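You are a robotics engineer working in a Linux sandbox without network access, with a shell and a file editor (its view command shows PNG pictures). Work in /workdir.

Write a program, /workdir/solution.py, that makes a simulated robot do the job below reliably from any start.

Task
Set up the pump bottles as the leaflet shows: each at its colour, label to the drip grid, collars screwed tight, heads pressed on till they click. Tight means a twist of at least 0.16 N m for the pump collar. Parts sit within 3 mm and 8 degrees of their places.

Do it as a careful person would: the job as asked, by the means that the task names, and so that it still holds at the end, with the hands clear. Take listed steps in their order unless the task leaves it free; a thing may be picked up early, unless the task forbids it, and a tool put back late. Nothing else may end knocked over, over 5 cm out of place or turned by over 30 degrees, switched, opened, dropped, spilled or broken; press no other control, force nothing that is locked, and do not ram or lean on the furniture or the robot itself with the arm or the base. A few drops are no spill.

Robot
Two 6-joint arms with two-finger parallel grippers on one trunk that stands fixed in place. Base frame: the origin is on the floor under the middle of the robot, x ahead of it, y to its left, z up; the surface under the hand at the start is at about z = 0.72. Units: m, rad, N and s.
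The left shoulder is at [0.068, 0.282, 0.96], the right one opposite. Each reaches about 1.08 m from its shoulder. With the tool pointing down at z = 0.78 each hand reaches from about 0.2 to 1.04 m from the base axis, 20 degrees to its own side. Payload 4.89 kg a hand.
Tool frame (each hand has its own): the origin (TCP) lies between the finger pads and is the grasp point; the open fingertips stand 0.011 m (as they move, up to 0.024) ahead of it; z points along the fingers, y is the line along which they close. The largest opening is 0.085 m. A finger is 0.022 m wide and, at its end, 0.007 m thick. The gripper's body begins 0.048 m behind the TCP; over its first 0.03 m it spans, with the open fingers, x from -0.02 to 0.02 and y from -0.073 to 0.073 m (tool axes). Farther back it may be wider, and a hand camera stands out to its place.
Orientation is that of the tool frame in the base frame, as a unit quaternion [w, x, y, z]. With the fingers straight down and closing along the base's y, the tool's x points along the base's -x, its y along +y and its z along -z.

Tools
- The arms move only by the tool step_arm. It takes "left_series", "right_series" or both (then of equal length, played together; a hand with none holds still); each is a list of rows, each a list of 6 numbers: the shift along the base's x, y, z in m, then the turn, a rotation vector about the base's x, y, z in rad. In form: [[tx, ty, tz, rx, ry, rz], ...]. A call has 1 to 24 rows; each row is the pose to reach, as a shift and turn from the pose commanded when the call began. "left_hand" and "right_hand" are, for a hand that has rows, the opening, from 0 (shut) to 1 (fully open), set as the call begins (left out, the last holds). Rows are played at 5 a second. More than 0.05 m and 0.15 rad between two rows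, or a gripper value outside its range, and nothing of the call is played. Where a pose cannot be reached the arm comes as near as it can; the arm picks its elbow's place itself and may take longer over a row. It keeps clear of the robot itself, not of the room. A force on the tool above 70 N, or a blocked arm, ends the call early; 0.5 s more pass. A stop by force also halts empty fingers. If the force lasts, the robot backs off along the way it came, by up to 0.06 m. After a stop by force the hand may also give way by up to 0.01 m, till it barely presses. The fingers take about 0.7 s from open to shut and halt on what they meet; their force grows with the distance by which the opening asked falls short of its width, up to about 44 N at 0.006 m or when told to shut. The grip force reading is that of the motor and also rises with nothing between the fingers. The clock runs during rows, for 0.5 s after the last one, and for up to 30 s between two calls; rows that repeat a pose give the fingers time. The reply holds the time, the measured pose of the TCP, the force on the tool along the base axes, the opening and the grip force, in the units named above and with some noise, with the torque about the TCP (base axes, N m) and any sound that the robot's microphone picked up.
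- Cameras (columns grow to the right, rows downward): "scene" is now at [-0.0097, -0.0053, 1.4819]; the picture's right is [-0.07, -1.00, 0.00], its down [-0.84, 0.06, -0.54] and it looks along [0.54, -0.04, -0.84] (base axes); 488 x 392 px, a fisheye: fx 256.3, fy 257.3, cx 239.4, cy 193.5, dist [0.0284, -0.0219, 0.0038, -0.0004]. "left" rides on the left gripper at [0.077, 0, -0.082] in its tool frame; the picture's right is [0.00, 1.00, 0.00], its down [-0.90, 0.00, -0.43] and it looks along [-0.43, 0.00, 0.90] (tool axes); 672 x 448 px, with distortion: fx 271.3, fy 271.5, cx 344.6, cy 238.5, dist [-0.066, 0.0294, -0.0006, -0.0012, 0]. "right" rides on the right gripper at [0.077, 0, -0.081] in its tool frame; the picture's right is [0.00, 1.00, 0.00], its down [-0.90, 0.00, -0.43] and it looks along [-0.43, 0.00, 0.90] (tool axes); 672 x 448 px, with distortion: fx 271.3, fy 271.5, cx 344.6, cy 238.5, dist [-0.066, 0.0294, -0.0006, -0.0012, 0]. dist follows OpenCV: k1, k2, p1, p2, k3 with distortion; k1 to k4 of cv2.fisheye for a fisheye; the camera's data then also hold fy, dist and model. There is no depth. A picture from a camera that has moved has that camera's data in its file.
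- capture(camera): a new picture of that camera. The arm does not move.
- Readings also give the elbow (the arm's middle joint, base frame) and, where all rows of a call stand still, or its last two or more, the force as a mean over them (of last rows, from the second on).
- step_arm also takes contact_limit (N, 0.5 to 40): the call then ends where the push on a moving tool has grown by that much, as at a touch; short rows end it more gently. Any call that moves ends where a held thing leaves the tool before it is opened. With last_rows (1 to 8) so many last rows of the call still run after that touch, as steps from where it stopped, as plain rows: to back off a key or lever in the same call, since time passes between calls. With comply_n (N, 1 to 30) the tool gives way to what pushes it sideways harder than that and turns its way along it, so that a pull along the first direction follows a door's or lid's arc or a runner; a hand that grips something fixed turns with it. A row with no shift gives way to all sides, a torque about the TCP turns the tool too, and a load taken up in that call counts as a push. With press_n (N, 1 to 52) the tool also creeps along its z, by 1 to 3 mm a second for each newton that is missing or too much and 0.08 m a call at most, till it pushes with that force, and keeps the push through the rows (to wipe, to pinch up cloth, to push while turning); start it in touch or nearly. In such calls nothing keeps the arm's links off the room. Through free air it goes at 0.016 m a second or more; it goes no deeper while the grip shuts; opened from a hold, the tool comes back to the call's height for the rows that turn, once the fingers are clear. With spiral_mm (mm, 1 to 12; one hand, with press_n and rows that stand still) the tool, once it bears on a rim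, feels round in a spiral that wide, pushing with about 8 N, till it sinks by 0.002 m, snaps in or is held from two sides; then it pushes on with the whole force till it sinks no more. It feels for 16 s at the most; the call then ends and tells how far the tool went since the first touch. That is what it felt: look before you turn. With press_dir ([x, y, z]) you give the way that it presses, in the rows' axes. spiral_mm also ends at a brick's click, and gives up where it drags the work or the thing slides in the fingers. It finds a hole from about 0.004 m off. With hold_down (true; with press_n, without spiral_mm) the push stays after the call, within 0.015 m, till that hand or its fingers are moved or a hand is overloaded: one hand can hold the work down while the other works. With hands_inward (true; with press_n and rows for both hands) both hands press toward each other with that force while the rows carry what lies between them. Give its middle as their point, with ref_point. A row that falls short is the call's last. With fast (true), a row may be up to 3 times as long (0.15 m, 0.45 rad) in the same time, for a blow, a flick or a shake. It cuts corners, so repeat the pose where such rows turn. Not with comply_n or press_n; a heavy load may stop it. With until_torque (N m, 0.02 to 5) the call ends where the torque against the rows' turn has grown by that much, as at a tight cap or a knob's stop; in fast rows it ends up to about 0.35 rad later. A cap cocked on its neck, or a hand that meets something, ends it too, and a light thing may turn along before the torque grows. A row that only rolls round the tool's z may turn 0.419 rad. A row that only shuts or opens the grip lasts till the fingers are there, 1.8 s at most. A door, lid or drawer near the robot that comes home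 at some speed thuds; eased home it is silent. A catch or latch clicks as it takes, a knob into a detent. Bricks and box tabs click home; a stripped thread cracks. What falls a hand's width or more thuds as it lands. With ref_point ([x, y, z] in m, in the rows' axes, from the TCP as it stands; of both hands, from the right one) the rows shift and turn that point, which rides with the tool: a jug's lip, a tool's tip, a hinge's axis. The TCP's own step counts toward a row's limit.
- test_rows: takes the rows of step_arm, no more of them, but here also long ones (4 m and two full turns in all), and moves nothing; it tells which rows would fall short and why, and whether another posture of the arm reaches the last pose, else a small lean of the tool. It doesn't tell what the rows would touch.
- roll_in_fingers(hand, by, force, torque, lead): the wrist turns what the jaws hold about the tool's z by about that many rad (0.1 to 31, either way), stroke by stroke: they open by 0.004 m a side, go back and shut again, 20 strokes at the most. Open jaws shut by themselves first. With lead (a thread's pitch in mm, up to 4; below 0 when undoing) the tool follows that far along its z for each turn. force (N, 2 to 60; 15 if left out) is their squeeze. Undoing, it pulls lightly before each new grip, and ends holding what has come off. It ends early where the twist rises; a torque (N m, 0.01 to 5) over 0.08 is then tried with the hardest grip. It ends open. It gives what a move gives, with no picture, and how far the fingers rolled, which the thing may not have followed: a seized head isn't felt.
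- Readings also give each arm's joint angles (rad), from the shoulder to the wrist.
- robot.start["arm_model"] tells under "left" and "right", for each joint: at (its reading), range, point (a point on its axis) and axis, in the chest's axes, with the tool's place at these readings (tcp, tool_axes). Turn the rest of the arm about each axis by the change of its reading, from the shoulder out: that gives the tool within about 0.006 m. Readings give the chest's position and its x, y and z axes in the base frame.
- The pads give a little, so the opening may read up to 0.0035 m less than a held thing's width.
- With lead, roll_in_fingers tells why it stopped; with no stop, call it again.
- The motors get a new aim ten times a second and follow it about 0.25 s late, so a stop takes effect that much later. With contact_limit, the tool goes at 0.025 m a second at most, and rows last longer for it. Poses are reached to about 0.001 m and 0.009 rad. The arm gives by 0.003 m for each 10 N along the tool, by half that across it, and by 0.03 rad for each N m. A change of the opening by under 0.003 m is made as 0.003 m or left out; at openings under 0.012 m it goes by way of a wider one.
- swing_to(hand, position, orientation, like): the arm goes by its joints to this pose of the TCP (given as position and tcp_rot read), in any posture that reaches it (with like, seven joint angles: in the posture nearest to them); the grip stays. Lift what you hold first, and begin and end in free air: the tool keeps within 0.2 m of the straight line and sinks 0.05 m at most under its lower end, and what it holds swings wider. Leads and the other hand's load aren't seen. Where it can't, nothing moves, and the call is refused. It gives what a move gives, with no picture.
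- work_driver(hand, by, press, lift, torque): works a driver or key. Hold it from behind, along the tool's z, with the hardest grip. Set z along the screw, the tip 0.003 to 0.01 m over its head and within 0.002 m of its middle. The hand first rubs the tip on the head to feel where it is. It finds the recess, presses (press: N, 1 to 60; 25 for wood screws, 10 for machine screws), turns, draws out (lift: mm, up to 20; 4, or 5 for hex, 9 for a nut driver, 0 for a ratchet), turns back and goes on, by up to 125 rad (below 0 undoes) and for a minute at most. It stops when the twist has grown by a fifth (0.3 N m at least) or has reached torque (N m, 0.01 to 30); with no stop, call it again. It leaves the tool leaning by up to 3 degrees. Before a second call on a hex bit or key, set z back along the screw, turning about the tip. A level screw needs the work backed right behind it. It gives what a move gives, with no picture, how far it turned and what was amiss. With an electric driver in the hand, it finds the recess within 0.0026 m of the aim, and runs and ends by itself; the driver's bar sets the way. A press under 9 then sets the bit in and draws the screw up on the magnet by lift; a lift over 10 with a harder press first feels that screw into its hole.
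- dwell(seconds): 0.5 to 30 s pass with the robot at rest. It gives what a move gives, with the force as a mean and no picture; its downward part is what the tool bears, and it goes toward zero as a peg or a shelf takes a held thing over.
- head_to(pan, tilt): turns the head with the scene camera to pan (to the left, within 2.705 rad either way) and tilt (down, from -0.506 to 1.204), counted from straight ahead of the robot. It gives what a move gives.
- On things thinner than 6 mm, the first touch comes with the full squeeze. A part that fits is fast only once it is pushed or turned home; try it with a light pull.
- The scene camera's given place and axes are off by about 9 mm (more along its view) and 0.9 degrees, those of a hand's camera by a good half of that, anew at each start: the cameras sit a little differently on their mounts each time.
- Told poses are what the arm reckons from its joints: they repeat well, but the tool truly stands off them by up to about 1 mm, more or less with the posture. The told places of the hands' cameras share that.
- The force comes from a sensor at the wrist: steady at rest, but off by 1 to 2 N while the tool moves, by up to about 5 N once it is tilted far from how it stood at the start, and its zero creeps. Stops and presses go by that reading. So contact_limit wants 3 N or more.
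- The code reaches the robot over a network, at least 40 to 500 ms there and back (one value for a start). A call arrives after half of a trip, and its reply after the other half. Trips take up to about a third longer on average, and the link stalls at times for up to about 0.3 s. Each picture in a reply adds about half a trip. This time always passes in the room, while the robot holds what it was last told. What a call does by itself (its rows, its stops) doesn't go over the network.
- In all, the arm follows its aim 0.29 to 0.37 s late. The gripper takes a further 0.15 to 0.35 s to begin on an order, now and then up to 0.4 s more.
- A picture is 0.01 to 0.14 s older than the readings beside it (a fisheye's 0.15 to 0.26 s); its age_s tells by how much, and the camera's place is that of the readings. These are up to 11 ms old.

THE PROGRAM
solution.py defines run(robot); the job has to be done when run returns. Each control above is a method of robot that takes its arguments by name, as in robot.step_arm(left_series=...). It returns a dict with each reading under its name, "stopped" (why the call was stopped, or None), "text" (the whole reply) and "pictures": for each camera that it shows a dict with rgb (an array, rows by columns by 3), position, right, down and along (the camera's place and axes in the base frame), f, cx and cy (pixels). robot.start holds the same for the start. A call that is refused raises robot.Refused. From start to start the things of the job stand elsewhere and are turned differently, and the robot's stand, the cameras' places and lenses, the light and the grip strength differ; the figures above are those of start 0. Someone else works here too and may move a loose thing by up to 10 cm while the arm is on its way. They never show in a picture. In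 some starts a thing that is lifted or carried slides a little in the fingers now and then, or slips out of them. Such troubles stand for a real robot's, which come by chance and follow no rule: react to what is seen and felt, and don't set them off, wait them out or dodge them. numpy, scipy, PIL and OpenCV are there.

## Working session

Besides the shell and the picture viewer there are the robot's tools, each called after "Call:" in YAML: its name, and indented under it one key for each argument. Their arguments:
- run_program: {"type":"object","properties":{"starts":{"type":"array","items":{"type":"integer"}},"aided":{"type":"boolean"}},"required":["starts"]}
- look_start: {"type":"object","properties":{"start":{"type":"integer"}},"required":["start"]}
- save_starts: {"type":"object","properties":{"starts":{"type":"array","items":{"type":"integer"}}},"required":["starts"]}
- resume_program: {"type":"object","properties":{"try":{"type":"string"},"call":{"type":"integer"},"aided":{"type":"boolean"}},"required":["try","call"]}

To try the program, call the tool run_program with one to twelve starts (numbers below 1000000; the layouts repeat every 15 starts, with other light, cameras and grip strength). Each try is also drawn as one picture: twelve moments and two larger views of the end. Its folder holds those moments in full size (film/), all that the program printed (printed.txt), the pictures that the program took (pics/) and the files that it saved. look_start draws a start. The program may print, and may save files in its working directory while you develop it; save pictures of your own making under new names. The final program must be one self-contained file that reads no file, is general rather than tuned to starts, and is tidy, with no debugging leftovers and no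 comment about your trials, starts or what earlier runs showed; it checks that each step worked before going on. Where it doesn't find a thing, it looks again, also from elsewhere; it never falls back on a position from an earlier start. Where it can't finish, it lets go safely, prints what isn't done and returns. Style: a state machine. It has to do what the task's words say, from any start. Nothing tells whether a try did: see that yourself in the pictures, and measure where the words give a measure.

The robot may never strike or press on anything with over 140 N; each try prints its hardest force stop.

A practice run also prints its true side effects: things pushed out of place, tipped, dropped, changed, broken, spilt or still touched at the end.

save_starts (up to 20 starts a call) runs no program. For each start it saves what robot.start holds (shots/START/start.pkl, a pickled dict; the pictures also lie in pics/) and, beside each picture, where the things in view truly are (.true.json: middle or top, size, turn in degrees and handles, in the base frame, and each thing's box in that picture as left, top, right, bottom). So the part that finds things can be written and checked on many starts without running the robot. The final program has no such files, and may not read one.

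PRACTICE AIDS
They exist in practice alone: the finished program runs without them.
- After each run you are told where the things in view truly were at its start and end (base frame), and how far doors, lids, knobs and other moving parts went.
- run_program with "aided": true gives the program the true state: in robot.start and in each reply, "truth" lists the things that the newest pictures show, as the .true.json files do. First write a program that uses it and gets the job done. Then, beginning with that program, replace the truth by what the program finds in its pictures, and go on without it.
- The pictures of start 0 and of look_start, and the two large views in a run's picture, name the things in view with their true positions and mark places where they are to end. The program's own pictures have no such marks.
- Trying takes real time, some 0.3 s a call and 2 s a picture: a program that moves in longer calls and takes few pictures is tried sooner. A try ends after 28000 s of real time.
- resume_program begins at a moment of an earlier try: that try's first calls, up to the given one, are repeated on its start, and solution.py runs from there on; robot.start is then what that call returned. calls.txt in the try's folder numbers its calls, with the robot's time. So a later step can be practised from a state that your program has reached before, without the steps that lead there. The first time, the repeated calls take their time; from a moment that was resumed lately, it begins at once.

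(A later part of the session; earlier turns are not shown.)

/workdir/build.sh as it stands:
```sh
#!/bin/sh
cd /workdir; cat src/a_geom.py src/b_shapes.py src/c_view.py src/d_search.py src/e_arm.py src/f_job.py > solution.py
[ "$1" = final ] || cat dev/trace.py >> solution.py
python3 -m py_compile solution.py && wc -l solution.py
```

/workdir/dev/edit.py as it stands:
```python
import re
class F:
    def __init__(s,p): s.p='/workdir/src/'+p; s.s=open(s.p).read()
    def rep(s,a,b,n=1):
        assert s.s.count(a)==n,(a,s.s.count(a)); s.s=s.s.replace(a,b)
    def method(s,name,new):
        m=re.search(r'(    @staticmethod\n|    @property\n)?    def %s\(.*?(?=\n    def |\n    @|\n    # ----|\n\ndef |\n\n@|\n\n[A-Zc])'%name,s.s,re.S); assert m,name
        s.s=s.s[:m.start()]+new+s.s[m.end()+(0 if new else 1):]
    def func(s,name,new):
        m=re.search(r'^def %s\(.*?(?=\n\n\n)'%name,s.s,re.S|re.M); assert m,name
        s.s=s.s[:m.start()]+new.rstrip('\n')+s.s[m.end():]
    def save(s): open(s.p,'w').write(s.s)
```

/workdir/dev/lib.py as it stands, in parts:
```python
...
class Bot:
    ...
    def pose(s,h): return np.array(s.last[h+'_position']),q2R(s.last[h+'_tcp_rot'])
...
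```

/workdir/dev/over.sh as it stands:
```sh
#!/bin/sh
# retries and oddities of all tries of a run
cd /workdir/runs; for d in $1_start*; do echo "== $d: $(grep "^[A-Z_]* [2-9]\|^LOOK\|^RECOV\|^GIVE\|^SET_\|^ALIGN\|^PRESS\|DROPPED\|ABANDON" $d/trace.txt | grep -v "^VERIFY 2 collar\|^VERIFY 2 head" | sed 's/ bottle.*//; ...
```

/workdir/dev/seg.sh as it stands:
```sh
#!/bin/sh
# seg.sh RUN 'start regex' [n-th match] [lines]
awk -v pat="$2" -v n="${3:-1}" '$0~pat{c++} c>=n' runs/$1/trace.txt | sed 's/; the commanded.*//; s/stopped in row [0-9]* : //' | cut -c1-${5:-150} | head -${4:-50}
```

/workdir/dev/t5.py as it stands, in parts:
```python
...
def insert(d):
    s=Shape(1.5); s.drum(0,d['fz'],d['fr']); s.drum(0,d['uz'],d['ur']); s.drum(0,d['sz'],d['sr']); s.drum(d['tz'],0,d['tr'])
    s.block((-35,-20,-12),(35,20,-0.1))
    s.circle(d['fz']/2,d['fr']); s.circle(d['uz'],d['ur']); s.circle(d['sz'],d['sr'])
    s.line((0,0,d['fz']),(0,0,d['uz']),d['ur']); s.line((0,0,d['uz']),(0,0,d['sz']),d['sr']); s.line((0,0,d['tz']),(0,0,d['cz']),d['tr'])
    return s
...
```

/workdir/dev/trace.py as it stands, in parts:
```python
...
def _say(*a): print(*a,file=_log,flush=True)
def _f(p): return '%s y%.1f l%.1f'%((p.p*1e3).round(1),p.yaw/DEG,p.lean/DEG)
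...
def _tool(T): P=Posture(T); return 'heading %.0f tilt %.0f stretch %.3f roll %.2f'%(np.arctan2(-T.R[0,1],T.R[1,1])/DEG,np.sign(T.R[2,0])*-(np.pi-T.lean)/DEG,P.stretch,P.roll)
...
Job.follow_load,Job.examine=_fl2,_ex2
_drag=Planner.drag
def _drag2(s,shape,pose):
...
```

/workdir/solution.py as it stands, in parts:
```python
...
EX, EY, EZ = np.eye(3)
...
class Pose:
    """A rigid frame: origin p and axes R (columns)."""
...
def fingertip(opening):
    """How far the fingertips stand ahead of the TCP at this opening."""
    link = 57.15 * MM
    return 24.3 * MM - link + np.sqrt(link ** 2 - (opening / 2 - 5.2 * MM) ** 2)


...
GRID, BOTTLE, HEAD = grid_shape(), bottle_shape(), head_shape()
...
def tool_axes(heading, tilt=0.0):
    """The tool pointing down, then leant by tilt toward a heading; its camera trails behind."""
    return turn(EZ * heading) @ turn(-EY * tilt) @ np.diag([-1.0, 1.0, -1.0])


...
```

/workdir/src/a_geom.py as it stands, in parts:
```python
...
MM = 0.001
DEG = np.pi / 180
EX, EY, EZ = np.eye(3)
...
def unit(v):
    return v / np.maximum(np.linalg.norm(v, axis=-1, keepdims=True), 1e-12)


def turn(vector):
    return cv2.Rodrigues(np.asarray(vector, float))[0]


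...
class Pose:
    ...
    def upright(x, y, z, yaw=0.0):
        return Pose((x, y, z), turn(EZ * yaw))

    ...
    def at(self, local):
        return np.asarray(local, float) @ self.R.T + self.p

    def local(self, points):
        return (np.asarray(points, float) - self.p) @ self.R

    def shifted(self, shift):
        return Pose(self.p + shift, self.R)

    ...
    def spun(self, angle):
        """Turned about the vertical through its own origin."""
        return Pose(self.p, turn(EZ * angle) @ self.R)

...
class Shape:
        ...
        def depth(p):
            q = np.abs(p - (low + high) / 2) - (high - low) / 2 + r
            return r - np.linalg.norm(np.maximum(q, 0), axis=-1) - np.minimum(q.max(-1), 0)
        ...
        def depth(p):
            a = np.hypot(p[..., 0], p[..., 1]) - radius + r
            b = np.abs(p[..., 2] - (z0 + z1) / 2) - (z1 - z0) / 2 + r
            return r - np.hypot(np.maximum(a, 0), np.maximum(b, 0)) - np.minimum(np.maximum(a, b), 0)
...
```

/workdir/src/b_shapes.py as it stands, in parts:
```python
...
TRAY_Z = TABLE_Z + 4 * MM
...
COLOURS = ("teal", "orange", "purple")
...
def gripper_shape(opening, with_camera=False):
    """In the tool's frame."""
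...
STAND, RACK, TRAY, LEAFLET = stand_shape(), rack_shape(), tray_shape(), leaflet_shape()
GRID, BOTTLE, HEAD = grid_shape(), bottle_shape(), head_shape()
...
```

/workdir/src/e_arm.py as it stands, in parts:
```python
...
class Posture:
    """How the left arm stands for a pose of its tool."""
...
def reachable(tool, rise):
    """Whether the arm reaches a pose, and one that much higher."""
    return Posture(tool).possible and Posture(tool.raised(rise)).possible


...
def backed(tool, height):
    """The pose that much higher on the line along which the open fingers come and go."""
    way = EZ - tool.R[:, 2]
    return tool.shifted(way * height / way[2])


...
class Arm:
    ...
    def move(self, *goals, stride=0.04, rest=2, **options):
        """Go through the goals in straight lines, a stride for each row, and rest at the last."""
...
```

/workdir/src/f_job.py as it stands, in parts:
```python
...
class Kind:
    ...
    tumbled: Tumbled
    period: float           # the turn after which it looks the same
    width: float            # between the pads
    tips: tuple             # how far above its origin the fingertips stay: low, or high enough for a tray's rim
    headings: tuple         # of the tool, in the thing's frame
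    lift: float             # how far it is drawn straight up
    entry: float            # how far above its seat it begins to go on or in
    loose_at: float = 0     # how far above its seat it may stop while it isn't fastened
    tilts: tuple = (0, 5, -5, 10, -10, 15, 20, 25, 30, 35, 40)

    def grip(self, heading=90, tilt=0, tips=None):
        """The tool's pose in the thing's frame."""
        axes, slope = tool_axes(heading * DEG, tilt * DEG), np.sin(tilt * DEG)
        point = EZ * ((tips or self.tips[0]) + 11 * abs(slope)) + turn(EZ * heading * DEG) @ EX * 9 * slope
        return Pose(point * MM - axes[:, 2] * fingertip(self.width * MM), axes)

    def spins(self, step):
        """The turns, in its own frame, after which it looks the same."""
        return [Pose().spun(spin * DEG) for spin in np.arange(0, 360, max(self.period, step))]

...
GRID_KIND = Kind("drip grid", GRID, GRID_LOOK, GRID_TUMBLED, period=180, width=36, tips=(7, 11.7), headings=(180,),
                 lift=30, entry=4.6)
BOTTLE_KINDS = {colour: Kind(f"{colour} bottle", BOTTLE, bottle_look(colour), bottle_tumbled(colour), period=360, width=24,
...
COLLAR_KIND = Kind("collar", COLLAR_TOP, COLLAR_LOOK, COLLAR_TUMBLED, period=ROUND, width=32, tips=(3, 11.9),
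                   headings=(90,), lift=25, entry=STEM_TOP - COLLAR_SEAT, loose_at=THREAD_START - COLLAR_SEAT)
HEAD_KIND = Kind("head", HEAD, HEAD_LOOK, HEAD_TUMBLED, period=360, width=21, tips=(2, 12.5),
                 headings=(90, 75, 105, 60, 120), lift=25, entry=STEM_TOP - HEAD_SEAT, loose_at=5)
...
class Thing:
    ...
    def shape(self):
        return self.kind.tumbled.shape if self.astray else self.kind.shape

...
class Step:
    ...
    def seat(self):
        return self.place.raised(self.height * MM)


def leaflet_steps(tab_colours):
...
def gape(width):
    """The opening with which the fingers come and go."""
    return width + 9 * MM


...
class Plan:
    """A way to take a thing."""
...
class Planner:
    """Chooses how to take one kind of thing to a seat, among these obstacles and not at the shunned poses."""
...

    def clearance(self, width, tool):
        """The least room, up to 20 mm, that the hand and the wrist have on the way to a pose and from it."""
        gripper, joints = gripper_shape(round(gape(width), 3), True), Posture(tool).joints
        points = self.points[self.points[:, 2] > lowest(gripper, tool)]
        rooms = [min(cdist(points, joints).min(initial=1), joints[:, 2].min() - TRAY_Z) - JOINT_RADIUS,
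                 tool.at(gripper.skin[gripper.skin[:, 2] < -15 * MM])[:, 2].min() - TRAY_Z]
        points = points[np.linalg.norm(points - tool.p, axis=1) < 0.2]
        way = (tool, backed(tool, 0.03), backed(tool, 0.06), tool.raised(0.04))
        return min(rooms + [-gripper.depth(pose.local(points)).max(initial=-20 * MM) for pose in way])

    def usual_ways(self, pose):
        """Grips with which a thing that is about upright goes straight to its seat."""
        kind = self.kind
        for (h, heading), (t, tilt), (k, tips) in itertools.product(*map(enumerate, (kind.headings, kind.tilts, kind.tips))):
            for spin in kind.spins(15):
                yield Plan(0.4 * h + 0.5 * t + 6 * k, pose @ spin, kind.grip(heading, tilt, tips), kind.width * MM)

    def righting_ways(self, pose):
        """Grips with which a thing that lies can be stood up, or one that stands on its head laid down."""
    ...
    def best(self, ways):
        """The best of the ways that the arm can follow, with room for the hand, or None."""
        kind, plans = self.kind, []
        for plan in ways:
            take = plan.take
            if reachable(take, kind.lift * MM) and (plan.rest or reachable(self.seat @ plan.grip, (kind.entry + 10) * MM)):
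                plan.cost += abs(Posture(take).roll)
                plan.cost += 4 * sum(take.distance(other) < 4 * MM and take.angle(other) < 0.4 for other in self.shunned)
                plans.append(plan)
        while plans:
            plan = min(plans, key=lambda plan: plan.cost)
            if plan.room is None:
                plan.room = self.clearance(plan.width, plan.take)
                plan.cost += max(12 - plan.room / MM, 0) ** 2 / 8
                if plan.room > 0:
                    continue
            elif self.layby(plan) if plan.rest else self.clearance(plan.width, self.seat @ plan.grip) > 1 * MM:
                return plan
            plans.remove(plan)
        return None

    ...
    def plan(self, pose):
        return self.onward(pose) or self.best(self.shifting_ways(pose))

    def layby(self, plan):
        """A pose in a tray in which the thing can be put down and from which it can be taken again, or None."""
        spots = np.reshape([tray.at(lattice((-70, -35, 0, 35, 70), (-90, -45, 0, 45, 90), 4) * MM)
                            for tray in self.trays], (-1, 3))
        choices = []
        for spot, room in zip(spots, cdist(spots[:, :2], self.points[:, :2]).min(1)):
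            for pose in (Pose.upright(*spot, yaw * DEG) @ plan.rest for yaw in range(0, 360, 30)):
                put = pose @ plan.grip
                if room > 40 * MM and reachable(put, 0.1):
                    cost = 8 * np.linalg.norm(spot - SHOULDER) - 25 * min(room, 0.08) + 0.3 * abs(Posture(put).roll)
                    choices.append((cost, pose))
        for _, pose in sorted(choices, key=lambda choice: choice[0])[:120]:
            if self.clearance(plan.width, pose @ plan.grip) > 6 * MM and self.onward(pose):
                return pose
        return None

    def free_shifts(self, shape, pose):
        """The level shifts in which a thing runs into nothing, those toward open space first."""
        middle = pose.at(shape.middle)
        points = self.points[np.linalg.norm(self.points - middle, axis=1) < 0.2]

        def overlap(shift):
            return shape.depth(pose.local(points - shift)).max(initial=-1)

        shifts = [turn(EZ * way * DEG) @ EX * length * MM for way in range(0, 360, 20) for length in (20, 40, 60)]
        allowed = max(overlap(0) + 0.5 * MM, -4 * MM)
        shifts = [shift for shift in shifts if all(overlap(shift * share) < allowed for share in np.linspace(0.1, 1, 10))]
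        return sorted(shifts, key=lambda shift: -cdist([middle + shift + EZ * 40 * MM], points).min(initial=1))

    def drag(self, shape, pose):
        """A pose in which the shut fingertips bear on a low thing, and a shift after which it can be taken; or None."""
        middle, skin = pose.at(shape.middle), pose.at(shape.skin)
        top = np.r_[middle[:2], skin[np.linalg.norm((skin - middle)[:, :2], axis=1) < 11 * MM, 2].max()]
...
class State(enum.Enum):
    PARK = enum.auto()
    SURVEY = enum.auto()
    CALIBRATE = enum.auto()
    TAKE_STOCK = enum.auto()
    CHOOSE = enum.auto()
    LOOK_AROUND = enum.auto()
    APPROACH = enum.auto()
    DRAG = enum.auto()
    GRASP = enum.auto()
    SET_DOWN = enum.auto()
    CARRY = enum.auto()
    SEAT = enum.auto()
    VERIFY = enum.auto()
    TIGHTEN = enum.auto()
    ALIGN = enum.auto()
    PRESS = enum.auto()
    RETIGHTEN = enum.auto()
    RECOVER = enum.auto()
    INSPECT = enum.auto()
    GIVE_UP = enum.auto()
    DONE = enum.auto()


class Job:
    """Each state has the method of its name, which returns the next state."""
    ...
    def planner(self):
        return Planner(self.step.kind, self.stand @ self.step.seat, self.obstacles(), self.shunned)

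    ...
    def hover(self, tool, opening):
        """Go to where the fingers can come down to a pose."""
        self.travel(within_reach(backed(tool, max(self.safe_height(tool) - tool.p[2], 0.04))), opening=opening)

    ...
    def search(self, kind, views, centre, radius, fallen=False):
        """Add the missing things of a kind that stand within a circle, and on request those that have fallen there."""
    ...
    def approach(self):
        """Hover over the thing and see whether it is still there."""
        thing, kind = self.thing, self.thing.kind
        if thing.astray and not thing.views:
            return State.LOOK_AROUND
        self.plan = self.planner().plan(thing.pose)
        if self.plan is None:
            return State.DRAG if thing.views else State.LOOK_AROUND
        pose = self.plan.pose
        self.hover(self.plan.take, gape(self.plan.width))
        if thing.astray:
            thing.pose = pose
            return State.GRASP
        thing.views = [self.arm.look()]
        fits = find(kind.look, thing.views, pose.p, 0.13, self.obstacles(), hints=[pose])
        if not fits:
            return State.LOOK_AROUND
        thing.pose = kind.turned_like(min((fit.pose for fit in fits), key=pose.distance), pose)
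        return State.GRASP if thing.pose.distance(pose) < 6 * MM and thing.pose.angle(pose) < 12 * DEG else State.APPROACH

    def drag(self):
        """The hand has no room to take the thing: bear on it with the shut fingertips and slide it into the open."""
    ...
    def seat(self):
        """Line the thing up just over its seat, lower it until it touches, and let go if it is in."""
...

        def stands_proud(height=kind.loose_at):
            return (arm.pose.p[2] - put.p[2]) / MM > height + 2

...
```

```bash
cd /workdir && cat > dev/touch.py <<'E'
import glob,re,sys
import numpy as np, collections
R=collections.defaultdict(list); Z=[]
for d in sorted(sum((glob.glob(f'/workdir/runs/{r}_start*') for r in sys.argv[1:]),[])):
    segs=re.split(r'\n(?=[A-Z])',open(d+'/trace.txt').read())
    for i,s in enumerate(segs):
        m=re.match(r'SEAT (\d+) (\w+)',s)
        if not m: continue
        st=[(l,float(re.search(r'([\d.]+) *\] j',l)[1])) for l in s.split('\n') if re.search(r'\] j',l)]
        if len(st)<3: continue
        kind={'drip':'grid','teal':'bottle','orange':'bottle','purple':'bottle'}.get(m[2],m[2])
        entry={'grid':4.6,'bottle':28,'insert':84,'collar':43,'head':9}[kind]
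        put=st[1][1]-entry-3
        t=[z for l,z in st if 'touch;' in l or l.endswith('touch')]
        if t: R[kind].append('%.1f%s'%(t[0]-put,'*'+d[-2:] if segs[i+1].startswith('SEAT') or m[1]!='1' else ''))
for k,v in R.items(): print(k,' '.join(sorted(v,key=lambda x:float(x.split('*')[0]))))
E
python3 dev/touch.py 039 040 041; dev/seg.sh 040_start29 'SEAT 1 (purple|collar tight on the orange)' 2 19 170;  dev/seg.sh 040_start27 'SEAT 1 collar tight on the purple' 1 21 170
```

```text
grid -0.1 0.0 0.0 0.1 0.2 0.4 0.4 0.4 0.5 0.6 0.6 0.7 0.9 2.4*34 3.4*34
bottle -0.7 -0.5 -0.4 -0.3 -0.2 -0.2 -0.2 -0.2 -0.1 0.0 0.1 0.2 0.2 0.3 0.3 0.3 0.3 0.3 0.5 0.5 0.5*29 0.5 0.6 0.6 0.7 0.7 0.7 0.7 0.8 0.8 0.8 0.9 0.9 1.1 1.1 1.1 1.1 1.2 1.2 1.3 1.4 1.5 23.8*29
insert -0.7 -0.7 -0.7 -0.7 -0.6 -0.4 -0.3 -0.1 -0.1 0.0 0.1 0.1 0.1 0.1 0.1 0.2 0.3 0.3 0.4 0.4 0.4 0.5 0.7 0.7 0.7 0.9 1.0 1.0 1.0 1.1 1.1 1.2 1.3 1.4 1.4 87.0
collar 8.0*27 8.2 8.3 8.4 8.4 8.5*27 8.6 8.7 8.7 8.7 8.8*29 8.8 8.8 8.9 9.2 9.2 9.2 9.3 9.3 9.4 9.4 9.4 9.4 9.4 9.5 9.5 9.5 9.6 9.6 9.6 9.7 9.8 9.8 9.9 9.9 9.9 9.9 10.1 10.2 12.0*29 12.8*27 14.2*27 14.2*27
head 5.4 5.9 6.0 6.1 6.2 6.2 6.2 6.3 6.3 6.3 6.4 6.5 6.6 6.7 6.7 6.9 6.9 6.9 6.9 7.0 7.0 7.1 7.1 7.1 7.1 7.1 7.2 7.2 7.3 7.3 7.3 7.3 7.4 7.6 7.6 7.7 8.0 8.3 12.0
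SEAT 1 collar tight on the orange bottle
  #220 t544 r3   [741.3 137.6 913.3] j0.02 F [-1.4, -0.1, 0.1] Tz 0.00 o32.4 
  #221 look
    load COLLAR_TOP d [-0.  0. -0.] [ 0. -0.  0.] n 92 firm 0.89 best 0.89
    fit STAND+8 d [-0.2  0.1  0.2] [ 0.  0. -0.] n 1253 s 0.77
    fit BOTTLE+1 d [ 0.1 -0.2  0. ] [ 0.   0.  -0.8] n 174 s 0.87
  #222 t547 r4   [741.3 137.5 906.7] j0.02 F [-1.2, 0.2, 0.4] Tz 0.01 o32.4 
  #223 t549 r8  conta=4 [741.6 136.9 875.2] j0.02 F [-1.2, 0.1, -0.4] Tz 0.00 o32.4 
  #224 t552 r20  conta=4 [742.  136.9 872.7] j0.02 F [-1.9, -0.2, -1.2] Tz -0.02 o32.4 touch
  #225 t554 r7   [741.5 137.1 913.6] j0.02 F [-1.1, -0.2, -1.2] Tz -0.02 o32.4 
SEAT 2 collar tight on the orange bottle
  #226 t556 r3   [741.5 137.1 913.6] j0.02 F [-1.2, -0.3, -1.5] Tz -0.01 o32.4 
  #227 look
    load COLLAR_TOP d [-0.  0.  0.] [ 0.  0. -0.] n 92 firm 0.68 best 0.68
    fit STAND+8 d [ 0.1  0.  -0. ] [0. 0. 0.] n 1253 s 0.69
    find STAND+8 2.0s [710.5 143.7 719.3] y-100.9 l0.0 n1253 s0.69
    fit BOTTLE+1 d [ 0.3 -0.1  0. ] [ 0.  0. -2.] n 181 s 0.33
  #228 t560 r4   [741.4 138.2 906.6] j0.02 F [-1.6, -0.2, -0.2] Tz 0.00 o32.4 
  #229 t563 r8  conta=4 [740.9 137.9 875.1] j0.02 F [-1.2, -0.2, -0.5] Tz 0.00 o32.4 
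SEAT 1 collar tight on the purple bottle
  #346 t783 r3   [735.7 -17.4 912.9] j-0.54 F [-0.1, 1.4, 0.4] Tz 0.00 o32.3 
  #347 look
    load COLLAR_TOP d [0. 0. 0.] [-0.  0. -0.] n 92 firm 0.87 best 0.89
    fit STAND+9 d [ 0.2 -0.2  0.2] [0. 0. 0.] n 1241 s 0.78
    fit BOTTLE+1 d [-0.1 -0.2  0. ] [ 0.   0.  -0.4] n 182 s 0.80
  #348 t786 r4   [735.9 -16.5 906.5] j-0.54 F [0.3, 0.7, 0.1] Tz 0.00 o32.3 
  #349 t788 r8  conta=4 [735.8 -16.6 875.1] j-0.54 F [-0.3, 0.6, -0.1] Tz -0.01 o32.3 
  #350 t790 r20  conta=4 [736.2 -16.8 873.3] j-0.54 F [0.1, 0.9, 0.3] Tz -0.02 o32.3 touch
  #351 t793 r7   [735.2 -17.  913.6] j-0.54 F [-0.3, 0.6, -0.3] Tz -0.04 o32.3 
SEAT 2 collar tight on the purple bottle
  #352 t794 r3   [735.3 -17.  913.5] j-0.55 F [0.1, 0.6, -0.8] Tz -0.05 o32.3 
  #353 look
    load COLLAR_TOP d [-0. -0.  0.] [0. 0. 0.] n 92 firm 0.86 best 0.86
    fit STAND+9 d [0.2 0.2 0. ] [ 0.  0. -0.] n 1237 s 0.77
    fit BOTTLE+1 d [ 0.  -0.1  0. ] [0.  0.  0.2] n 177 s 0.81
  #354 t797 r4   [736.  -17.  906.5] j-0.54 F [-0.7, 1.1, -0.3] Tz -0.02 o32.3 
  #355 t799 r8  conta=4 [735.9 -16.8 875.2] j-0.54 F [0.0, 0.9, -0.5] Tz -0.01 o32.3 
  #356 t802 r20  conta=4 [735.8 -16.9 869. ] j-0.54 F [-0.1, 0.5, 1.0] Tz -0.03 o32.3 touch
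  #357 t803 r1 o=41  [735.8 -16.9 869. ] j-0.54 F [0.0, 0.6, 0.2] Tz -0.02 o41.0 
VERIFY 1 collar tight on the purple bottle
```

```bash
cd /workdir && python3 - <<'E'
import sys; sys.path.insert(0,'dev')
from edit import F
f=F('f_job.py')
f.rep('''        def stands_proud(height=kind.loose_at):
''','''        def stands_proud(height=max(kind.loose_at, 1.5)):
''')
f.save()
E
cat > dev/dragh.py <<'E'


# ---- dev: first drag the grid up to the bottles; drag one collar and one head although they could be taken
_ap=Job.approach; _seen=set()
def _approach(s):
    k=s.thing.kind
    if k in _seen or k not in (GRID_KIND,COLLAR_KIND,HEAD_KIND): return _ap(s)
    st=_ap(s)
    if st is not State.GRASP: return st
    _seen.add(k)
    if k is GRID_KIND:
        mid=np.mean([t.pose.p for t in s.loose if t.kind.shape is BOTTLE],0); n=s.thing.pose.R[:,1]; d=(mid-s.thing.pose.p)@n
        shift=n*(d-np.sign(d)*0.052); top=s.thing.pose.p+EZ*0.0138
        touch=Pose(top,tool_axes(np.arctan2(shift[1],shift[0])))@Pose(-EZ*fingertip(0))
        keep=Planner.drag; Planner.drag=lambda *a:(touch,shift)
        try: s.drag()
        finally: Planner.drag=keep
        return State.APPROACH
    return State.DRAG
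Job.approach=_approach
E
./build.sh; cat dev/dragh.py >> solution.py
```

```text
2015 solution.py
```

Call:
run_program:
  starts: [35]

```text
start 35: the program ran to its end; ended at 1064 s after 499 calls; force stops 0; side effects: none; picture: runs/042_start35/film.png
truly, at the start (base frame, m): bamboo bottle stand middle [0.704, 0.101, 0.74], turned -143.0 degrees; teal bottle middle [0.963, 0.247, 0.781], turned -140.0 degrees; pump insert middle [0.599, -0.129, 0.786], turned -133.0 degrees; orange bottle middle [0.908, 0.2, 0.781], turned -140.0 degrees; pump insert middle [0.555, -0.177, 0.786], turned -133.0 degrees; purple bottle middle [1.019, 0.294, 0.781], turned -140.0 degrees; pump insert middle [0.51, -0.224, 0.786], turned -133.0 degrees; drip grid middle [0.902, 0.334, 0.731], turned -104.0 degrees; pump collar middle [0.534, -0.066, 0.732], turned -133.0 degrees; pump head middle [0.476, -0.012, 0.733], turned -133.0 degrees; pump collar middle [0.488, -0.116, 0.732], turned -133.0 degrees; pump head middle [0.43, -0.062, 0.733], turned -133.0 degrees; pump collar middle [0.442, -0.166, 0.732], turned -133.0 degrees; pump head middle [0.384, -0.112, 0.733], turned -133.0 degrees; pump parts tray middle [0.492, -0.119, 0.766], turned -133.0 degrees; empty bottle tray middle [0.924, 0.293, 0.728], turned -140.0 degrees
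truly, at the end (base frame, m): bamboo bottle stand middle [0.704, 0.101, 0.74], turned -143.0 degrees; teal bottle middle [0.783, 0.121, 0.789], turned -145.0 degrees; pump insert middle [0.783, 0.12, 0.819], turned -139.0 degrees; orange bottle middle [0.723, 0.076, 0.789], turned -145.0 degrees; pump insert middle [0.723, 0.076, 0.819], turned -146.0 degrees; purple bottle middle [0.663, 0.031, 0.789], turned -145.0 degrees; pump insert middle [0.663, 0.031, 0.819], turned -146.0 degrees; drip grid middle [0.679, 0.136, 0.739], turned 37.0 degrees; pump collar middle [0.783, 0.121, 0.842], turned -164.0 degrees; pump head middle [0.777, 0.128, 0.877], turned -147.0 degrees; pump collar middle [0.723, 0.076, 0.842], turned -150.0 degrees; pump head middle [0.718, 0.084, 0.878], turned -146.0 degrees; pump collar middle [0.663, 0.031, 0.842], turned -150.0 degrees; pump head middle [0.658, 0.039, 0.877], turned -146.0 degrees; pump parts tray middle [0.492, -0.119, 0.766], turned -133.0 degrees; pump bottle leaflet middle [0.963, -0.073, 0.853], turned -136.0 degrees
The pump bottles are set up.
```

```bash
cd /workdir && python3 - <<'E'
import re
S=re.split(r'\n(?=[A-Z])',open('runs/042_start35/trace.txt').read())
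for i,s in enumerate(S):
    if s.startswith('DRAG'): print('\n'.join(l[:150] for l in '\n'.join(S[i-1:i+2]).split('\n')));print('--')
E
dev/over.sh 042
```

```text
APPROACH 1 drip grid in its frame
    plan 0.1s [902.1 334.3 724. ] y75.9 l0.0 heading -104 tilt -0 stretch 0.737 roll -1.87 cost 1.9 w 36.0
  #22 t76 r12 o=45  [902.4 334.5 893.6] j-1.87 F [1.0, -0.1, 0.2] Tz -0.01 o45.2 
  #23 look
    find GRID 0.5s [901.6 334.5 724.4] y76.0 l0.0 n298 s0.96
DRAG 0 drip grid in its frame
  #24 t82 r18 o=0  [902.4 334.2 893. ] j-0.30 F [0.2, -0.2, 0.5] Tz 0.00 o0.0 
  #25 t88 r18  conta=5 [902.1 334.1 772.8] j-0.30 F [-0.2, 0.7, 0.0] Tz 0.00 o0.0 
  #26 t90 r10  conta=3 [902.  334.  761.9] j-0.30 F [0.2, 0.2, 2.0] Tz -0.01 o0.0 stopped in row 8 : touch; the commanded pose now lies on the row's l
  #27 t95 r20  press=8 [929.3 327.8 763.2] j-0.29 F [-1.7, -0.1, 9.7] Tz -0.01 o0.0 
  #28 t97 r7   [929.7 327.6 798.3] j-0.29 F [-0.3, 0.7, -0.8] Tz 0.00 o0.0 
APPROACH 2 drip grid in its frame
    plan 0.3s [928.9 327.7 724.4] y76.0 l0.0 heading -104 tilt 35 stretch 0.800 roll -2.10 cost 7.1 w 36.0
  #29 t102 r20 o=45  [909.2 378.7 893.6] j-2.16 F [1.4, 1.3, 1.3] Tz -0.13 o44.7 
  #30 look
    find GRID 0.2s 
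--
APPROACH 1 collar tight on the teal bottle
    plan 0.2s [533.8 -65.4 723.9] y0.0 l0.0 heading -30 tilt -0 stretch 0.566 roll 0.08 cost 0.1 w 32.0
  #164 t367 r9 o=41  [534.2 -64.8 925.8] j0.08 F [0.6, 0.4, -0.3] Tz -0.01 o41.2 
  #165 look
    find COLLAR_TOP 0.0s [533.9 -65.6 723.9] y-120.0 l0.0 n96 s0.95
DRAG 1 collar tight on the teal bottle
    drag 6.8s [533.9 -65.6 723.9] y-120.0 l0.0 heading -0 tilt -0 stretch 0.567 roll 0.60 shift [-15.  13.   0.]
  #166 t378 r9 o=0  [534.  -65.7 925.4] j0.60 F [0.7, -0.1, -0.3] Tz -0.01 o0.0 
  #167 t385 r21  conta=5 [533.9 -65.8 774.9] j0.60 F [-0.1, 0.0, 0.6] Tz 0.01 o0.0 
  #168 t387 r10  conta=3 [533.7 -66.1 764.8] j0.60 F [-0.4, 0.2, 1.4] Tz 0.00 o0.0 stopped in row 8 : touch; the commanded pose now lies on the row's 
  #169 t392 r20  press=8 [520.5 -54.4 764.9] j0.59 F [3.2, -3.6, 7.7] Tz -0.01 o0.0 
  #170 t394 r7   [518.5 -52.7 800.2] j0.59 F [0.4, 0.0, -0.4] Tz -0.02 o0.0 
APPROACH 2 collar tight on the teal bottle
    plan 0.2s [518.5 -52.8 723.9] y-120.0 l0.0 heading -30 tilt -0 stretch 0.546 roll 0.07 cost 0.1 w 32.0
  #171 t397 r12 o=41  [517.9 -52.9 925.4] j0.07 F [0.5, 0.9, -0.9] Tz -0.01 o41.2 
  #172 look
    find COLLAR_TOP 0.0s [523.7 -56.2 724. ] y0.0 l0.0 n96 s0.94
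--
APPROACH 1 head clicked onto the teal bottle
    plan 0.1s [482.  -17.9 723.9] y-133.2 l0.0 heading -43 tilt -0 stretch 0.494 roll -0.17 cost 0.2 w 21.0
  #364 t806 r9 o=30  [481.2 -17.6 925.5] j-0.17 F [-0.2, -0.2, -0.6] Tz 0.00 o29.9 
  #365 look
    find HEAD 0.1s [481.9 -17.6 723.9] y-132.7 l0.0 n85 s0.91
DRAG 1 head clicked onto the teal bottle
    drag 0.9s [481.9 -17.6 723.9] y-132.7 l0.0 heading -0 tilt -0 stretch 0.487 roll 0.58 shift [  3. -20.   0.]
  #366 t810 r10 o=0  [476.3 -12.2 925.3] j0.58 F [-0.2, 0.0, -0.5] Tz -0.01 o0.0 
  #367 t818 r21  conta=5 [475.9 -12.6 775. ] j0.58 F [-0.3, 0.5, -0.6] Tz -0.01 o0.0 
  #368 t820 r10  conta=3 [475.8 -12.6 765.1] j0.58 F [-0.1, 0.0, 0.5] Tz -0.01 o0.0 stopped in row 7 : touch; the commanded pose now lies on the row's
  #369 t824 r20  press=8 [479.  -32.4 766.3] j0.61 F [-2.9, 0.7, 9.4] Tz 0.00 o0.0 
  #370 t827 r7   [479.4 -32.2 803.2] j0.61 F [-0.5, -0.5, -0.9] Tz -0.03 o0.0 
APPROACH 2 head clicked onto the teal bottle
    plan 0.0s [485.4 -37.3 723.9] y-132.7 l0.0 heading -43 tilt -0 stretch 0.511 roll -0.14 cost 0.1 w 21.0
  #371 t830 r13 o=30  [485.7 -37.  925.6] j-0.14 F [-0.4, 0.6, -0.3] Tz -0.01 o29.9 
  #372 look
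    find HEAD 0.1s [481.1 -18.  724. ] y-134.4 l0.0 n88 s0.89
--
== 042_start35: APPROACH 2 drip grid;LOOK_AROUND 1 drip grid;CHOOSE 2 drip grid;APPROACH 3 drip grid;APPROACH 2 collar tight on teal;APPROACH 3 collar tight on teal;APPROACH 2 head clicked onto teal;APPROACH 3 head clicked onto teal;
```

```bash
cd /workdir && dev/seg.sh 042_start35 'LOOK_AROUND 1' 1 22 150
```

```text
LOOK_AROUND 1 drip grid in its frame
  #31 t106 r9 o=85  [929.6 334.3 935.8] j-1.75 F [-0.2, 0.4, -0.6] Tz -0.01 o84.7 
  #32 look
  #33 t110 r18 o=85  [922.7 327.6 935.8] j-0.00 F [0.6, 0.4, -0.3] Tz 0.00 o84.7 
  #34 look
  #35 t115 r18 o=85  [930.6 320.8 935.8] j1.76 F [0.5, 0.7, 0.4] Tz -0.01 o84.7 
  #36 look
    fit STAND+0 d [-0.4  0.5 -0. ] [ 0.   0.  -0.1] n 62 s 0.94
    find STAND+0 0.3s [702.6 102.1 719.4] y-143.4 l0.0 n62 s0.92
    find GRID 2.9s [902.4 333.9 724.3] y76.1 l0.0 n929 s0.94
CHOOSE 2 drip grid in its frame
APPROACH 3 drip grid in its frame
    plan 0.1s [902.4 333.9 724.3] y76.1 l0.0 heading -104 tilt -0 stretch 0.737 roll -1.87 cost 1.9 w 36.0
  #37 t124 r24 o=45  [910.6 330.1 904.6] j-0.85 F [0.5, 0.3, -0.6] Tz 0.00 o44.7 
  #38 t128 r12 o=45  [902.7 333.5 892.6] j-1.87 F [0.3, 0.2, -0.6] Tz 0.00 o44.7 
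  #39 look
    find GRID 0.5s [902.6 334.  724.4] y75.9 l0.0 n298 s0.96
GRASP 1 drip grid in its frame
  #40 t134 r16  conta=5 [902.9 333.9 784.1] j-1.88 F [0.1, 0.0, 0.6] Tz -0.02 o44.7 
  #41 look
    fit GRID d [0.  0.4 0.6] [0. 0. 0.] n 298 s 0.83
    fit GRID d [-0.1  0.1  0.2] [ 0.  0. -0.] n 596 s 0.87
```

```bash
cd /workdir && python3 - <<'E'
import sys; sys.path.insert(0,'dev')
from edit import F
f=F('f_job.py')
f.rep('''    def clearance(self, width, tool):''','''    def clearance(self, opening, tool):''')
f.rep('gripper_shape(round(gape(width), 3), True)','gripper_shape(round(opening, 3), True)')
f.rep('self.clearance(plan.width, plan.take)','self.clearance(gape(plan.width), plan.take)')
f.rep('self.clearance(plan.width, self.seat @ plan.grip)','self.clearance(gape(plan.width), self.seat @ plan.grip)')
f.rep('self.clearance(plan.width, pose @ plan.grip)','self.clearance(gape(plan.width), pose @ plan.grip)')
f.method('free_shifts','''    def free_shifts(self, shape, pose):
        """The level shifts in which a thing runs into nothing, those that lead into the open first."""
        middle = pose.at(shape.middle)
        points = self.points[np.linalg.norm(self.points - middle, axis=1) < 0.2]

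        def overlap(shift):
            return shape.depth(pose.local(points - shift)).max(initial=-1)

        def gain(shift):
            return cdist([middle + shift + EZ * 40 * MM], points).min(initial=0.09) - 0.2 * np.linalg.norm(shift)

        shifts = [turn(EZ * way * DEG) @ EX * length * MM for way in range(0, 360, 15) for length in (25, 45, 70)]
        allowed = max(overlap(0) + 0.5 * MM, -4 * MM)
        shifts = [shift for shift in shifts if all(overlap(shift * share) < allowed for share in np.linspace(0.1, 1, 10))]
        return sorted(shifts, key=gain, reverse=True)
''')
f.method('drag','''    def sweep(self, shape, pose):
        """The poses between which the shut fingertips can push a low thing into the open, or None."""
        skin, alone = pose.at(shape.skin), Planner(self.kind, self.seat, [(shape, pose)], [])
        shifts = self.free_shifts(shape, pose)[:16] if np.ptp(skin[:, 2]) < 60 * MM else []
        for share, shift in itertools.product((0.5, 0.3, 0.7, 0.1, 0.9), shifts):
            ahead = unit(shift)
            across = skin @ np.cross(EZ, ahead)
            lane = skin[np.abs(across - across.min() - share * np.ptp(across)) < 4 * MM]
            back = np.r_[lane[(lane @ ahead).argmin(), :2], max(skin[:, 2].min(), TRAY_Z) + 4 * MM]
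            for gap, tilt, aside in itertools.product((20, 16, 12), (0, 15, -15, 30, -30), (0, 180, 90, -90)):
                tip = back - ahead * gap * MM + EZ * 11 * MM * np.sin(abs(tilt) * DEG)
                start = Pose(tip, tool_axes(np.arctan2(ahead[1], ahead[0]) + aside * DEG, tilt * DEG)) @ Pose(-EZ * fingertip(0))
                end = start.shifted(shift + ahead * (gap - 10) * MM)
                if reachable(start, 0.04) and reachable(end, 0.04) and all(
                        planner.clearance(0, tool) > 2.5 * MM for planner, tool in ((alone, start), (self, start), (self, end))):
                    return start, end
        return None
''')
f.rep('    DRAG = enum.auto()','    SWEEP = enum.auto()')
f.rep('State.DRAG if','State.SWEEP if')
f.method('drag','''    def sweep(self):
        """The hand has no room to take the thing: push it into the open with the shut fingertips."""
        arm, thing = self.arm, self.thing
        way = self.planner().sweep(thing.shape, thing.pose)
        if way is None:
            print(f"No way to take the {thing.kind.name} where it is.")
            return State.SURVEY
        start, end = way
        self.hover(start, 0)
        if arm.move(backed(start, 0.03), stride=8 * MM, contact_limit=5) and arm.move(start, stride=3 * MM, contact_limit=4):
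            arm.move(end, stride=4 * MM, contact_limit=6)
            thing.pose = thing.pose.shifted(arm.pose.p - start.p)
            arm.move(arm.pose.shifted(unit(start.p - end.p) * 4 * MM), rest=0)
        arm.move(backed(arm.pose, 0.04), stride=0.01)
        return State.LOOK_AROUND
''')
f.save()
t=open('dev/trace.py').read()
t=t[:t.index('_drag=Planner.drag')]+'''_sweep=Planner.sweep
def _sweep2(s,shape,pose):
    t=_time.process_time(); p=_sweep(s,shape,pose)
    _say('    sweep %.1fs'%(_time.process_time()-t),_f(pose),p and _tool(p[0])+' shift %s'%((p[1].p-p[0].p)*1e3).round())
    return p
Planner.sweep=_sweep2
'''
open('dev/trace.py','w').write(t)
E
cat > dev/d20.py <<'E'
exec(open('/workdir/dev/base.py').read()); exec(open('/workdir/src/f_job.py').read())
U=lambda x,y,z,a: Pose.upright(x*MM,y*MM,z*MM,a*DEG)
stand=U(706,196,720,-118)
obs=[(STAND,stand),(TRAY,U(458.5,-16.5,720,42.8)),(TRAY,U(905.5,402.3,720,49.9)),(LEAFLET,U(804,36.8,720,-138.9))]+[(BOTTLE,U(*b,724,-129)) for b in ((951.5,364.1),(905.2,308.5),(998.4,419.6))]
P=Planner(GRID_KIND,stand@leaflet_steps(COLOURS)[0].seat,obs,[])
B=U(951.5,364.1,724,51)
for x,gap,yaw in ((0,50,0),(0,36,0),(20,30,0),(0,23,0),(20,15,0),(0,8,0),(-20,3,0),(10,40,15),(0,50,-25)):
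    pose=(B@Pose((x*MM,(40.6+gap)*MM,0))).spun(yaw*DEG)
    t=time.time(); p=P.plan(pose); d=P.sweep(GRID,pose)
    print(x,gap,yaw,p and (round(p.cost,1),round(p.room*1e3,1)),'%.1fs'%(time.time()-t),d and ((pose.local(d[0].at(EZ*fingertip(0)))*1e3).round(),(d[0].R[:,2]@pose.R).round(2),(d[0].R[:,0]@pose.R).round(1),round(Posture(d[0]).roll,1),round(P.clearance(0,d[0])*1e3,1),((d[1].p-d[0].p)@pose.R*1e3).round()))
E
python3 dev/d20.py
```

```text
0 50 0 None 0.9s (array([ 20., -36.,   7.]), array([ 0.11, -0.24, -0.97]), array([-0.4,  0.9, -0.3]), np.float64(-0.4), np.float64(7.7), array([-14.,  32.,   0.]))
0 36 0 None 1.0s (array([ -8., -38.,   7.]), array([-0.03, -0.26, -0.97]), array([ 0.1,  1. , -0.3]), np.float64(-0.9), np.float64(5.1), array([ 4., 35.,  0.]))
20 30 0 None 0.9s (array([  9., -38.,   9.]), array([ 0.08, -0.49, -0.87]), array([-0.1,  0.9, -0.5]), np.float64(-0.7), np.float64(3.4), array([-9., 54.,  0.]))
0 23 0 None 15.8s None
20 15 0 None 11.3s None
0 8 0 None 13.9s None
-20 3 0 None 17.3s None
10 40 15 None 0.7s (array([-13., -37.,   7.]), array([-0.09, -0.24, -0.97]), array([ 0.3,  0.9, -0.3]), np.float64(-1.0), np.float64(8.1), array([13., 33.,  0.]))
0 50 -25 (np.float64(3.8), np.float64(13.1)) 0.5s (array([  1., -38.,   7.]), array([ 0.02, -0.26, -0.97]), array([-0.1,  1. , -0.3]), np.float64(-1.2), np.float64(7.3), array([-2., 35.,  0.]))
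```

```bash
cd /workdir && python3 - <<'E'
import glob,re,numpy as np
for d in sorted(glob.glob('runs/0*_start*')):
    try: T=open(d+'/trace.txt').read()
    except: continue
    if 'DROPPED' in T or 'left the tool' in T or d.startswith('runs/042'): continue
    for s in re.split(r'\n(?=[A-Z])',T):
        if not s.startswith('APPROACH'): continue
        p=re.search(r'plan \S+ \[ *(\S+) +(\S+) +(\S+) *\] y(\S+)',s); f=re.search(r'find (\S+) \S+ (.*)',s)
        if p and f:
            P=np.array([float(p[i]) for i in (1,2)]); F=[(np.array([float(a),float(b)]),y) for a,b,y in re.findall(r'\[ *(\S+) +(\S+) +\S+ *\] y(\S+)',f[2])]
            dd=min([np.linalg.norm(q-P) for q,y in F],default=999)
            if dd>12: print(d[5:],s.split('\n')[0][:36],P,p[4],'->',F[:1],round(dd))
E
```

```text
018_start1 APPROACH 2 drip grid in its frame [904.7 334.3] 44.4 -> [(array([865.7, 367.9]), '43.5')] 51
018_start4 APPROACH 2 head clicked onto the pur [357.8  -6.9] -137.3 -> [(array([397.1, -79.2]), '-128.5')] 82
019_start10 APPROACH 2 drip grid in its frame [855.1 434. ] -147.4 -> [(array([892.5, 441. ]), '32.6')] 38
019_start14 APPROACH 2 head clicked onto the pur [360.7 -82.5] -134.4 -> [(array([431.7, -39.2]), '-159.0')] 83
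019_start3 APPROACH 2 head clicked onto the pur [464.6 -54.8] -132.4 -> [(array([497.3, -95.6]), '-139.2')] 52
019_start9 APPROACH 2 collar tight on the teal  [ 576.9 -105.9] -120.0 -> [(array([ 572.9, -174.4]), '-0.0')] 69
024_start23 APPROACH 2 head clicked onto the tea [492.4 -19.1] -137.2 -> [(array([501.8, -83.5]), '-143.5')] 65
039_start22 APPROACH 2 head clicked onto the pur [ 431.7 -162.4] -131.2 -> [(array([ 520.3, -200.9]), '-137.5')] 97
040_start34 APPROACH 4 drip grid in its frame [860.2 440.4] -130.1 -> [(array([900.4, 423.2]), '50.9')] 44
040_start34 APPROACH 8 drip grid in its frame [894.4 417.2] -128.8 -> [(array([894.8, 395.6]), '51.1')] 22
040_start36 APPROACH 2 drip grid in its frame [895.6 356.3] -138.4 -> [(array([883.5, 384.4]), '44.3')] 31
```

```bash
cd /workdir && python3 - <<'E'
import sys; sys.path.insert(0,'dev')
from edit import F
f=F('f_job.py')
f.rep('''    tilts: tuple = (0, 5, -5, 10, -10, 15, 20, 25, 30, 35, 40)

''','''    tilts: tuple = (0, 5, -5, 10, -10, 15, 20, 25, 30, 35, 40)
    offsets: tuple = (0,)   # of the grip, along its x axis

''')
f.rep('''                 lift=30, entry=4.6)''','''                 lift=30, entry=4.6, tilts=(0, 10, -10, 20, -20, 30, -30, 40, -40, -50), offsets=(0, 40, -40, 78, -78))''')
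f.rep('''        for (h, heading), (t, tilt), (k, tips) in itertools.product(*map(enumerate, (kind.headings, kind.tilts, kind.tips))):
            for spin in kind.spins(15):
                yield Plan(0.4 * h + 0.5 * t + 6 * k, pose @ spin, kind.grip(heading, tilt, tips), kind.width * MM)
''','''        for (h, heading), (t, tilt), (k, tips) in itertools.product(*map(enumerate, (kind.headings, kind.tilts, kind.tips))):
            for offset, spin in itertools.product(kind.offsets, kind.spins(15)):
                grip = kind.grip(heading, tilt, tips).shifted(EX * offset * MM)
                yield Plan(0.4 * h + 0.5 * t + 6 * k + abs(offset) / 5, pose @ spin, grip, kind.width * MM)
''')
f.save()
E
cat > dev/d20.py <<'E'
exec(open('/workdir/dev/base.py').read()); exec(open('/workdir/src/f_job.py').read())
U=lambda x,y,z,a: Pose.upright(x*MM,y*MM,z*MM,a*DEG)
for stand,B in ((U(706,196,720,-118),U(951.5,364.1,724,51)),(U(767,151,720,-136),U(1069,353,724,46)),(U(710,143,720,-101),U(989,324,724,42))):
  obs=[(STAND,stand),(TRAY,B@U(0,61,-4,0)@U(0,0,0,90))]+[(BOTTLE,B@U(x,0,0,180)) for x in (-73,0,73)]
  P=Planner(GRID_KIND,stand@leaflet_steps(COLOURS)[0].seat,obs,[])
  for x,gap,yaw in ((0,80,0),(0,55,0),(0,50,0),(0,36,0),(20,30,0),(0,23,0),(-20,23,0),(0,18,0),(20,15,0),(-25,10,0),(10,40,15)):
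    pose=(B@Pose((x*MM,(40.6+gap)*MM,0))).spun(yaw*DEG)
    t=time.time(); p=P.plan(pose)
    print(x,gap,yaw,'%.1fs'%(time.time()-t),p and (round(p.cost,1),round(p.room*1e3,1),(p.grip.at(EZ*fingertip(0.036))*1e3).round(),p.grip.R[:,2].round(2),round(Posture(p.take).roll,1),round(Posture(P.seat@p.grip).roll,1)))
E
python3 dev/d20.py | sed 's/np.float64//g;s/array//g'
```

```text
0 80 0 0.1s ((0.7), (20.0), ([0., 0., 7.]), ([ 0.,  0., -1.]), (0.7), (1.2))
0 55 0 0.5s ((10.7), (3.0), ([0., 0., 7.]), ([ 0.,  0., -1.]), (0.7), (1.2))
0 50 0 1.6s ((26.8), (6.1), ([-71.,  -0.,  15.]), ([ 0.77, -0.  , -0.64]), (-2.3), (0.6))
0 36 0 1.7s ((27.2), (5.8), ([-71.,  -0.,  15.]), ([ 0.77, -0.  , -0.64]), (-2.3), (0.6))
20 30 0 1.5s None
0 23 0 1.7s ((35.2), (1.9), ([-71.,  -0.,  15.]), ([ 0.77, -0.  , -0.64]), (-2.3), (0.6))
-20 23 0 1.7s ((26.9), (5.1), ([-74.,  -0.,  12.]), ([ 0.5 , -0.  , -0.87]), (-2.2), (0.9))
0 18 0 1.7s ((40.3), (0.0), ([-71.,  -0.,  15.]), ([ 0.77, -0.  , -0.64]), (-2.3), (0.6))
20 15 0 1.5s None
-25 10 0 1.8s None
10 40 15 1.3s ((19.5), (8.0), ([-76.,  -0.,   9.]), ([ 0.17, -0.  , -0.98]), (0.9), (1.0))
0 80 0 0.1s ((1.2), (20.0), ([-2.,  0.,  9.]), ([-0.17,  0.  , -0.98]), (0.7), (1.0))
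0 55 0 0.2s ((11.2), (3.0), ([-2.,  0.,  9.]), ([-0.17,  0.  , -0.98]), (0.7), (1.0))
0 50 0 0.7s ((26.9), (6.1), ([-71.,  -0.,  15.]), ([ 0.77, -0.  , -0.64]), (-2.5), (0.5))
0 36 0 0.7s ((27.3), (5.8), ([-71.,  -0.,  15.]), ([ 0.77, -0.  , -0.64]), (-2.5), (0.5))
20 30 0 0.5s None
0 23 0 0.6s ((35.4), (1.9), ([-71.,  -0.,  15.]), ([ 0.77, -0.  , -0.64]), (-2.4), (0.5))
-20 23 0 0.6s ((24.9), (5.0), ([74.,  0., 12.]), ([-0.5 ,  0.  , -0.87]), (0.8), (1.1))
0 18 0 0.5s ((40.4), (0.0), ([-71.,  -0.,  15.]), ([ 0.77, -0.  , -0.64]), (-2.4), (0.5))
20 15 0 0.4s None
-25 10 0 0.6s None
10 40 15 0.4s None
0 80 0 0.1s ((0.6), (20.0), ([0., 0., 7.]), ([ 0.,  0., -1.]), (0.6), (1.6))
0 55 0 0.4s ((10.6), (3.0), ([0., 0., 7.]), ([ 0.,  0., -1.]), (0.6), (1.6))
0 50 0 1.2s ((27.0), (6.1), ([-71.,  -0.,  15.]), ([ 0.77, -0.  , -0.64]), (-2.5), (1.0))
0 36 0 1.2s ((27.4), (5.8), ([-71.,  -0.,  15.]), ([ 0.77, -0.  , -0.64]), (-2.5), (1.0))
20 30 0 1.1s None
0 23 0 1.2s ((35.4), (1.9), ([-71.,  -0.,  15.]), ([ 0.77, -0.  , -0.64]), (-2.5), (1.0))
-20 23 0 1.2s ((27.0), (5.1), ([-74.,  -0.,  12.]), ([ 0.5 , -0.  , -0.87]), (-2.4), (1.2))
0 18 0 1.1s ((40.4), (0.0), ([-71.,  -0.,  15.]), ([ 0.77, -0.  , -0.64]), (-2.5), (1.0))
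20 15 0 1.0s None
-25 10 0 1.2s None
10 40 15 1.2s ((28.5), (2.4), ([-80.,   0.,   9.]), ([-0.17,  0.  , -0.98]), (0.8), (1.5))
```

```bash
cd /workdir && cat > dev/dragh.py <<'E'


# ---- dev: first push the grid up to the bottles
_ap,_ch=Job.approach,Job.choose; _seen=set()
def _approach(s):
    k=s.thing.kind
    if k in _seen or k is not GRID_KIND: return _ap(s)
    st=_ap(s)
    if st is not State.GRASP: return st
    _seen.add(k)
    gap,ends={0:(36,1),1:(22,1),2:(36,0),3:(30,0)}[int(np.argmin(np.abs(np.array([706,724,710,767])-s.stand.p[0]*1e3)))]
    if not ends: GRID_KIND.offsets=(0,)
    _say('HARNESS',gap,ends)
    mid=np.mean([t.pose.p for t in s.loose if t.kind.shape is BOTTLE],0); n=s.thing.pose.R[:,1]; d=(mid-s.thing.pose.p)@n; n=n*np.sign(d)
    start=Pose(s.thing.pose.p-n*0.0335+EZ*0.004,tool_axes(np.arctan2(n[1],n[0])))@Pose(-EZ*fingertip(0))
    end=start.shifted(n*(abs(d)-0.0406-gap*MM+0.0044))
    keep=Planner.sweep; Planner.sweep=lambda *a:(start,end)
    try: return s.sweep()
    finally: Planner.sweep=keep
Job.approach=_approach
Job.choose=lambda s: State.DONE if s.steps[0].done else _ch(s)
E
./build.sh; cat dev/dragh.py >> solution.py
```

```text
2017 solution.py
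```

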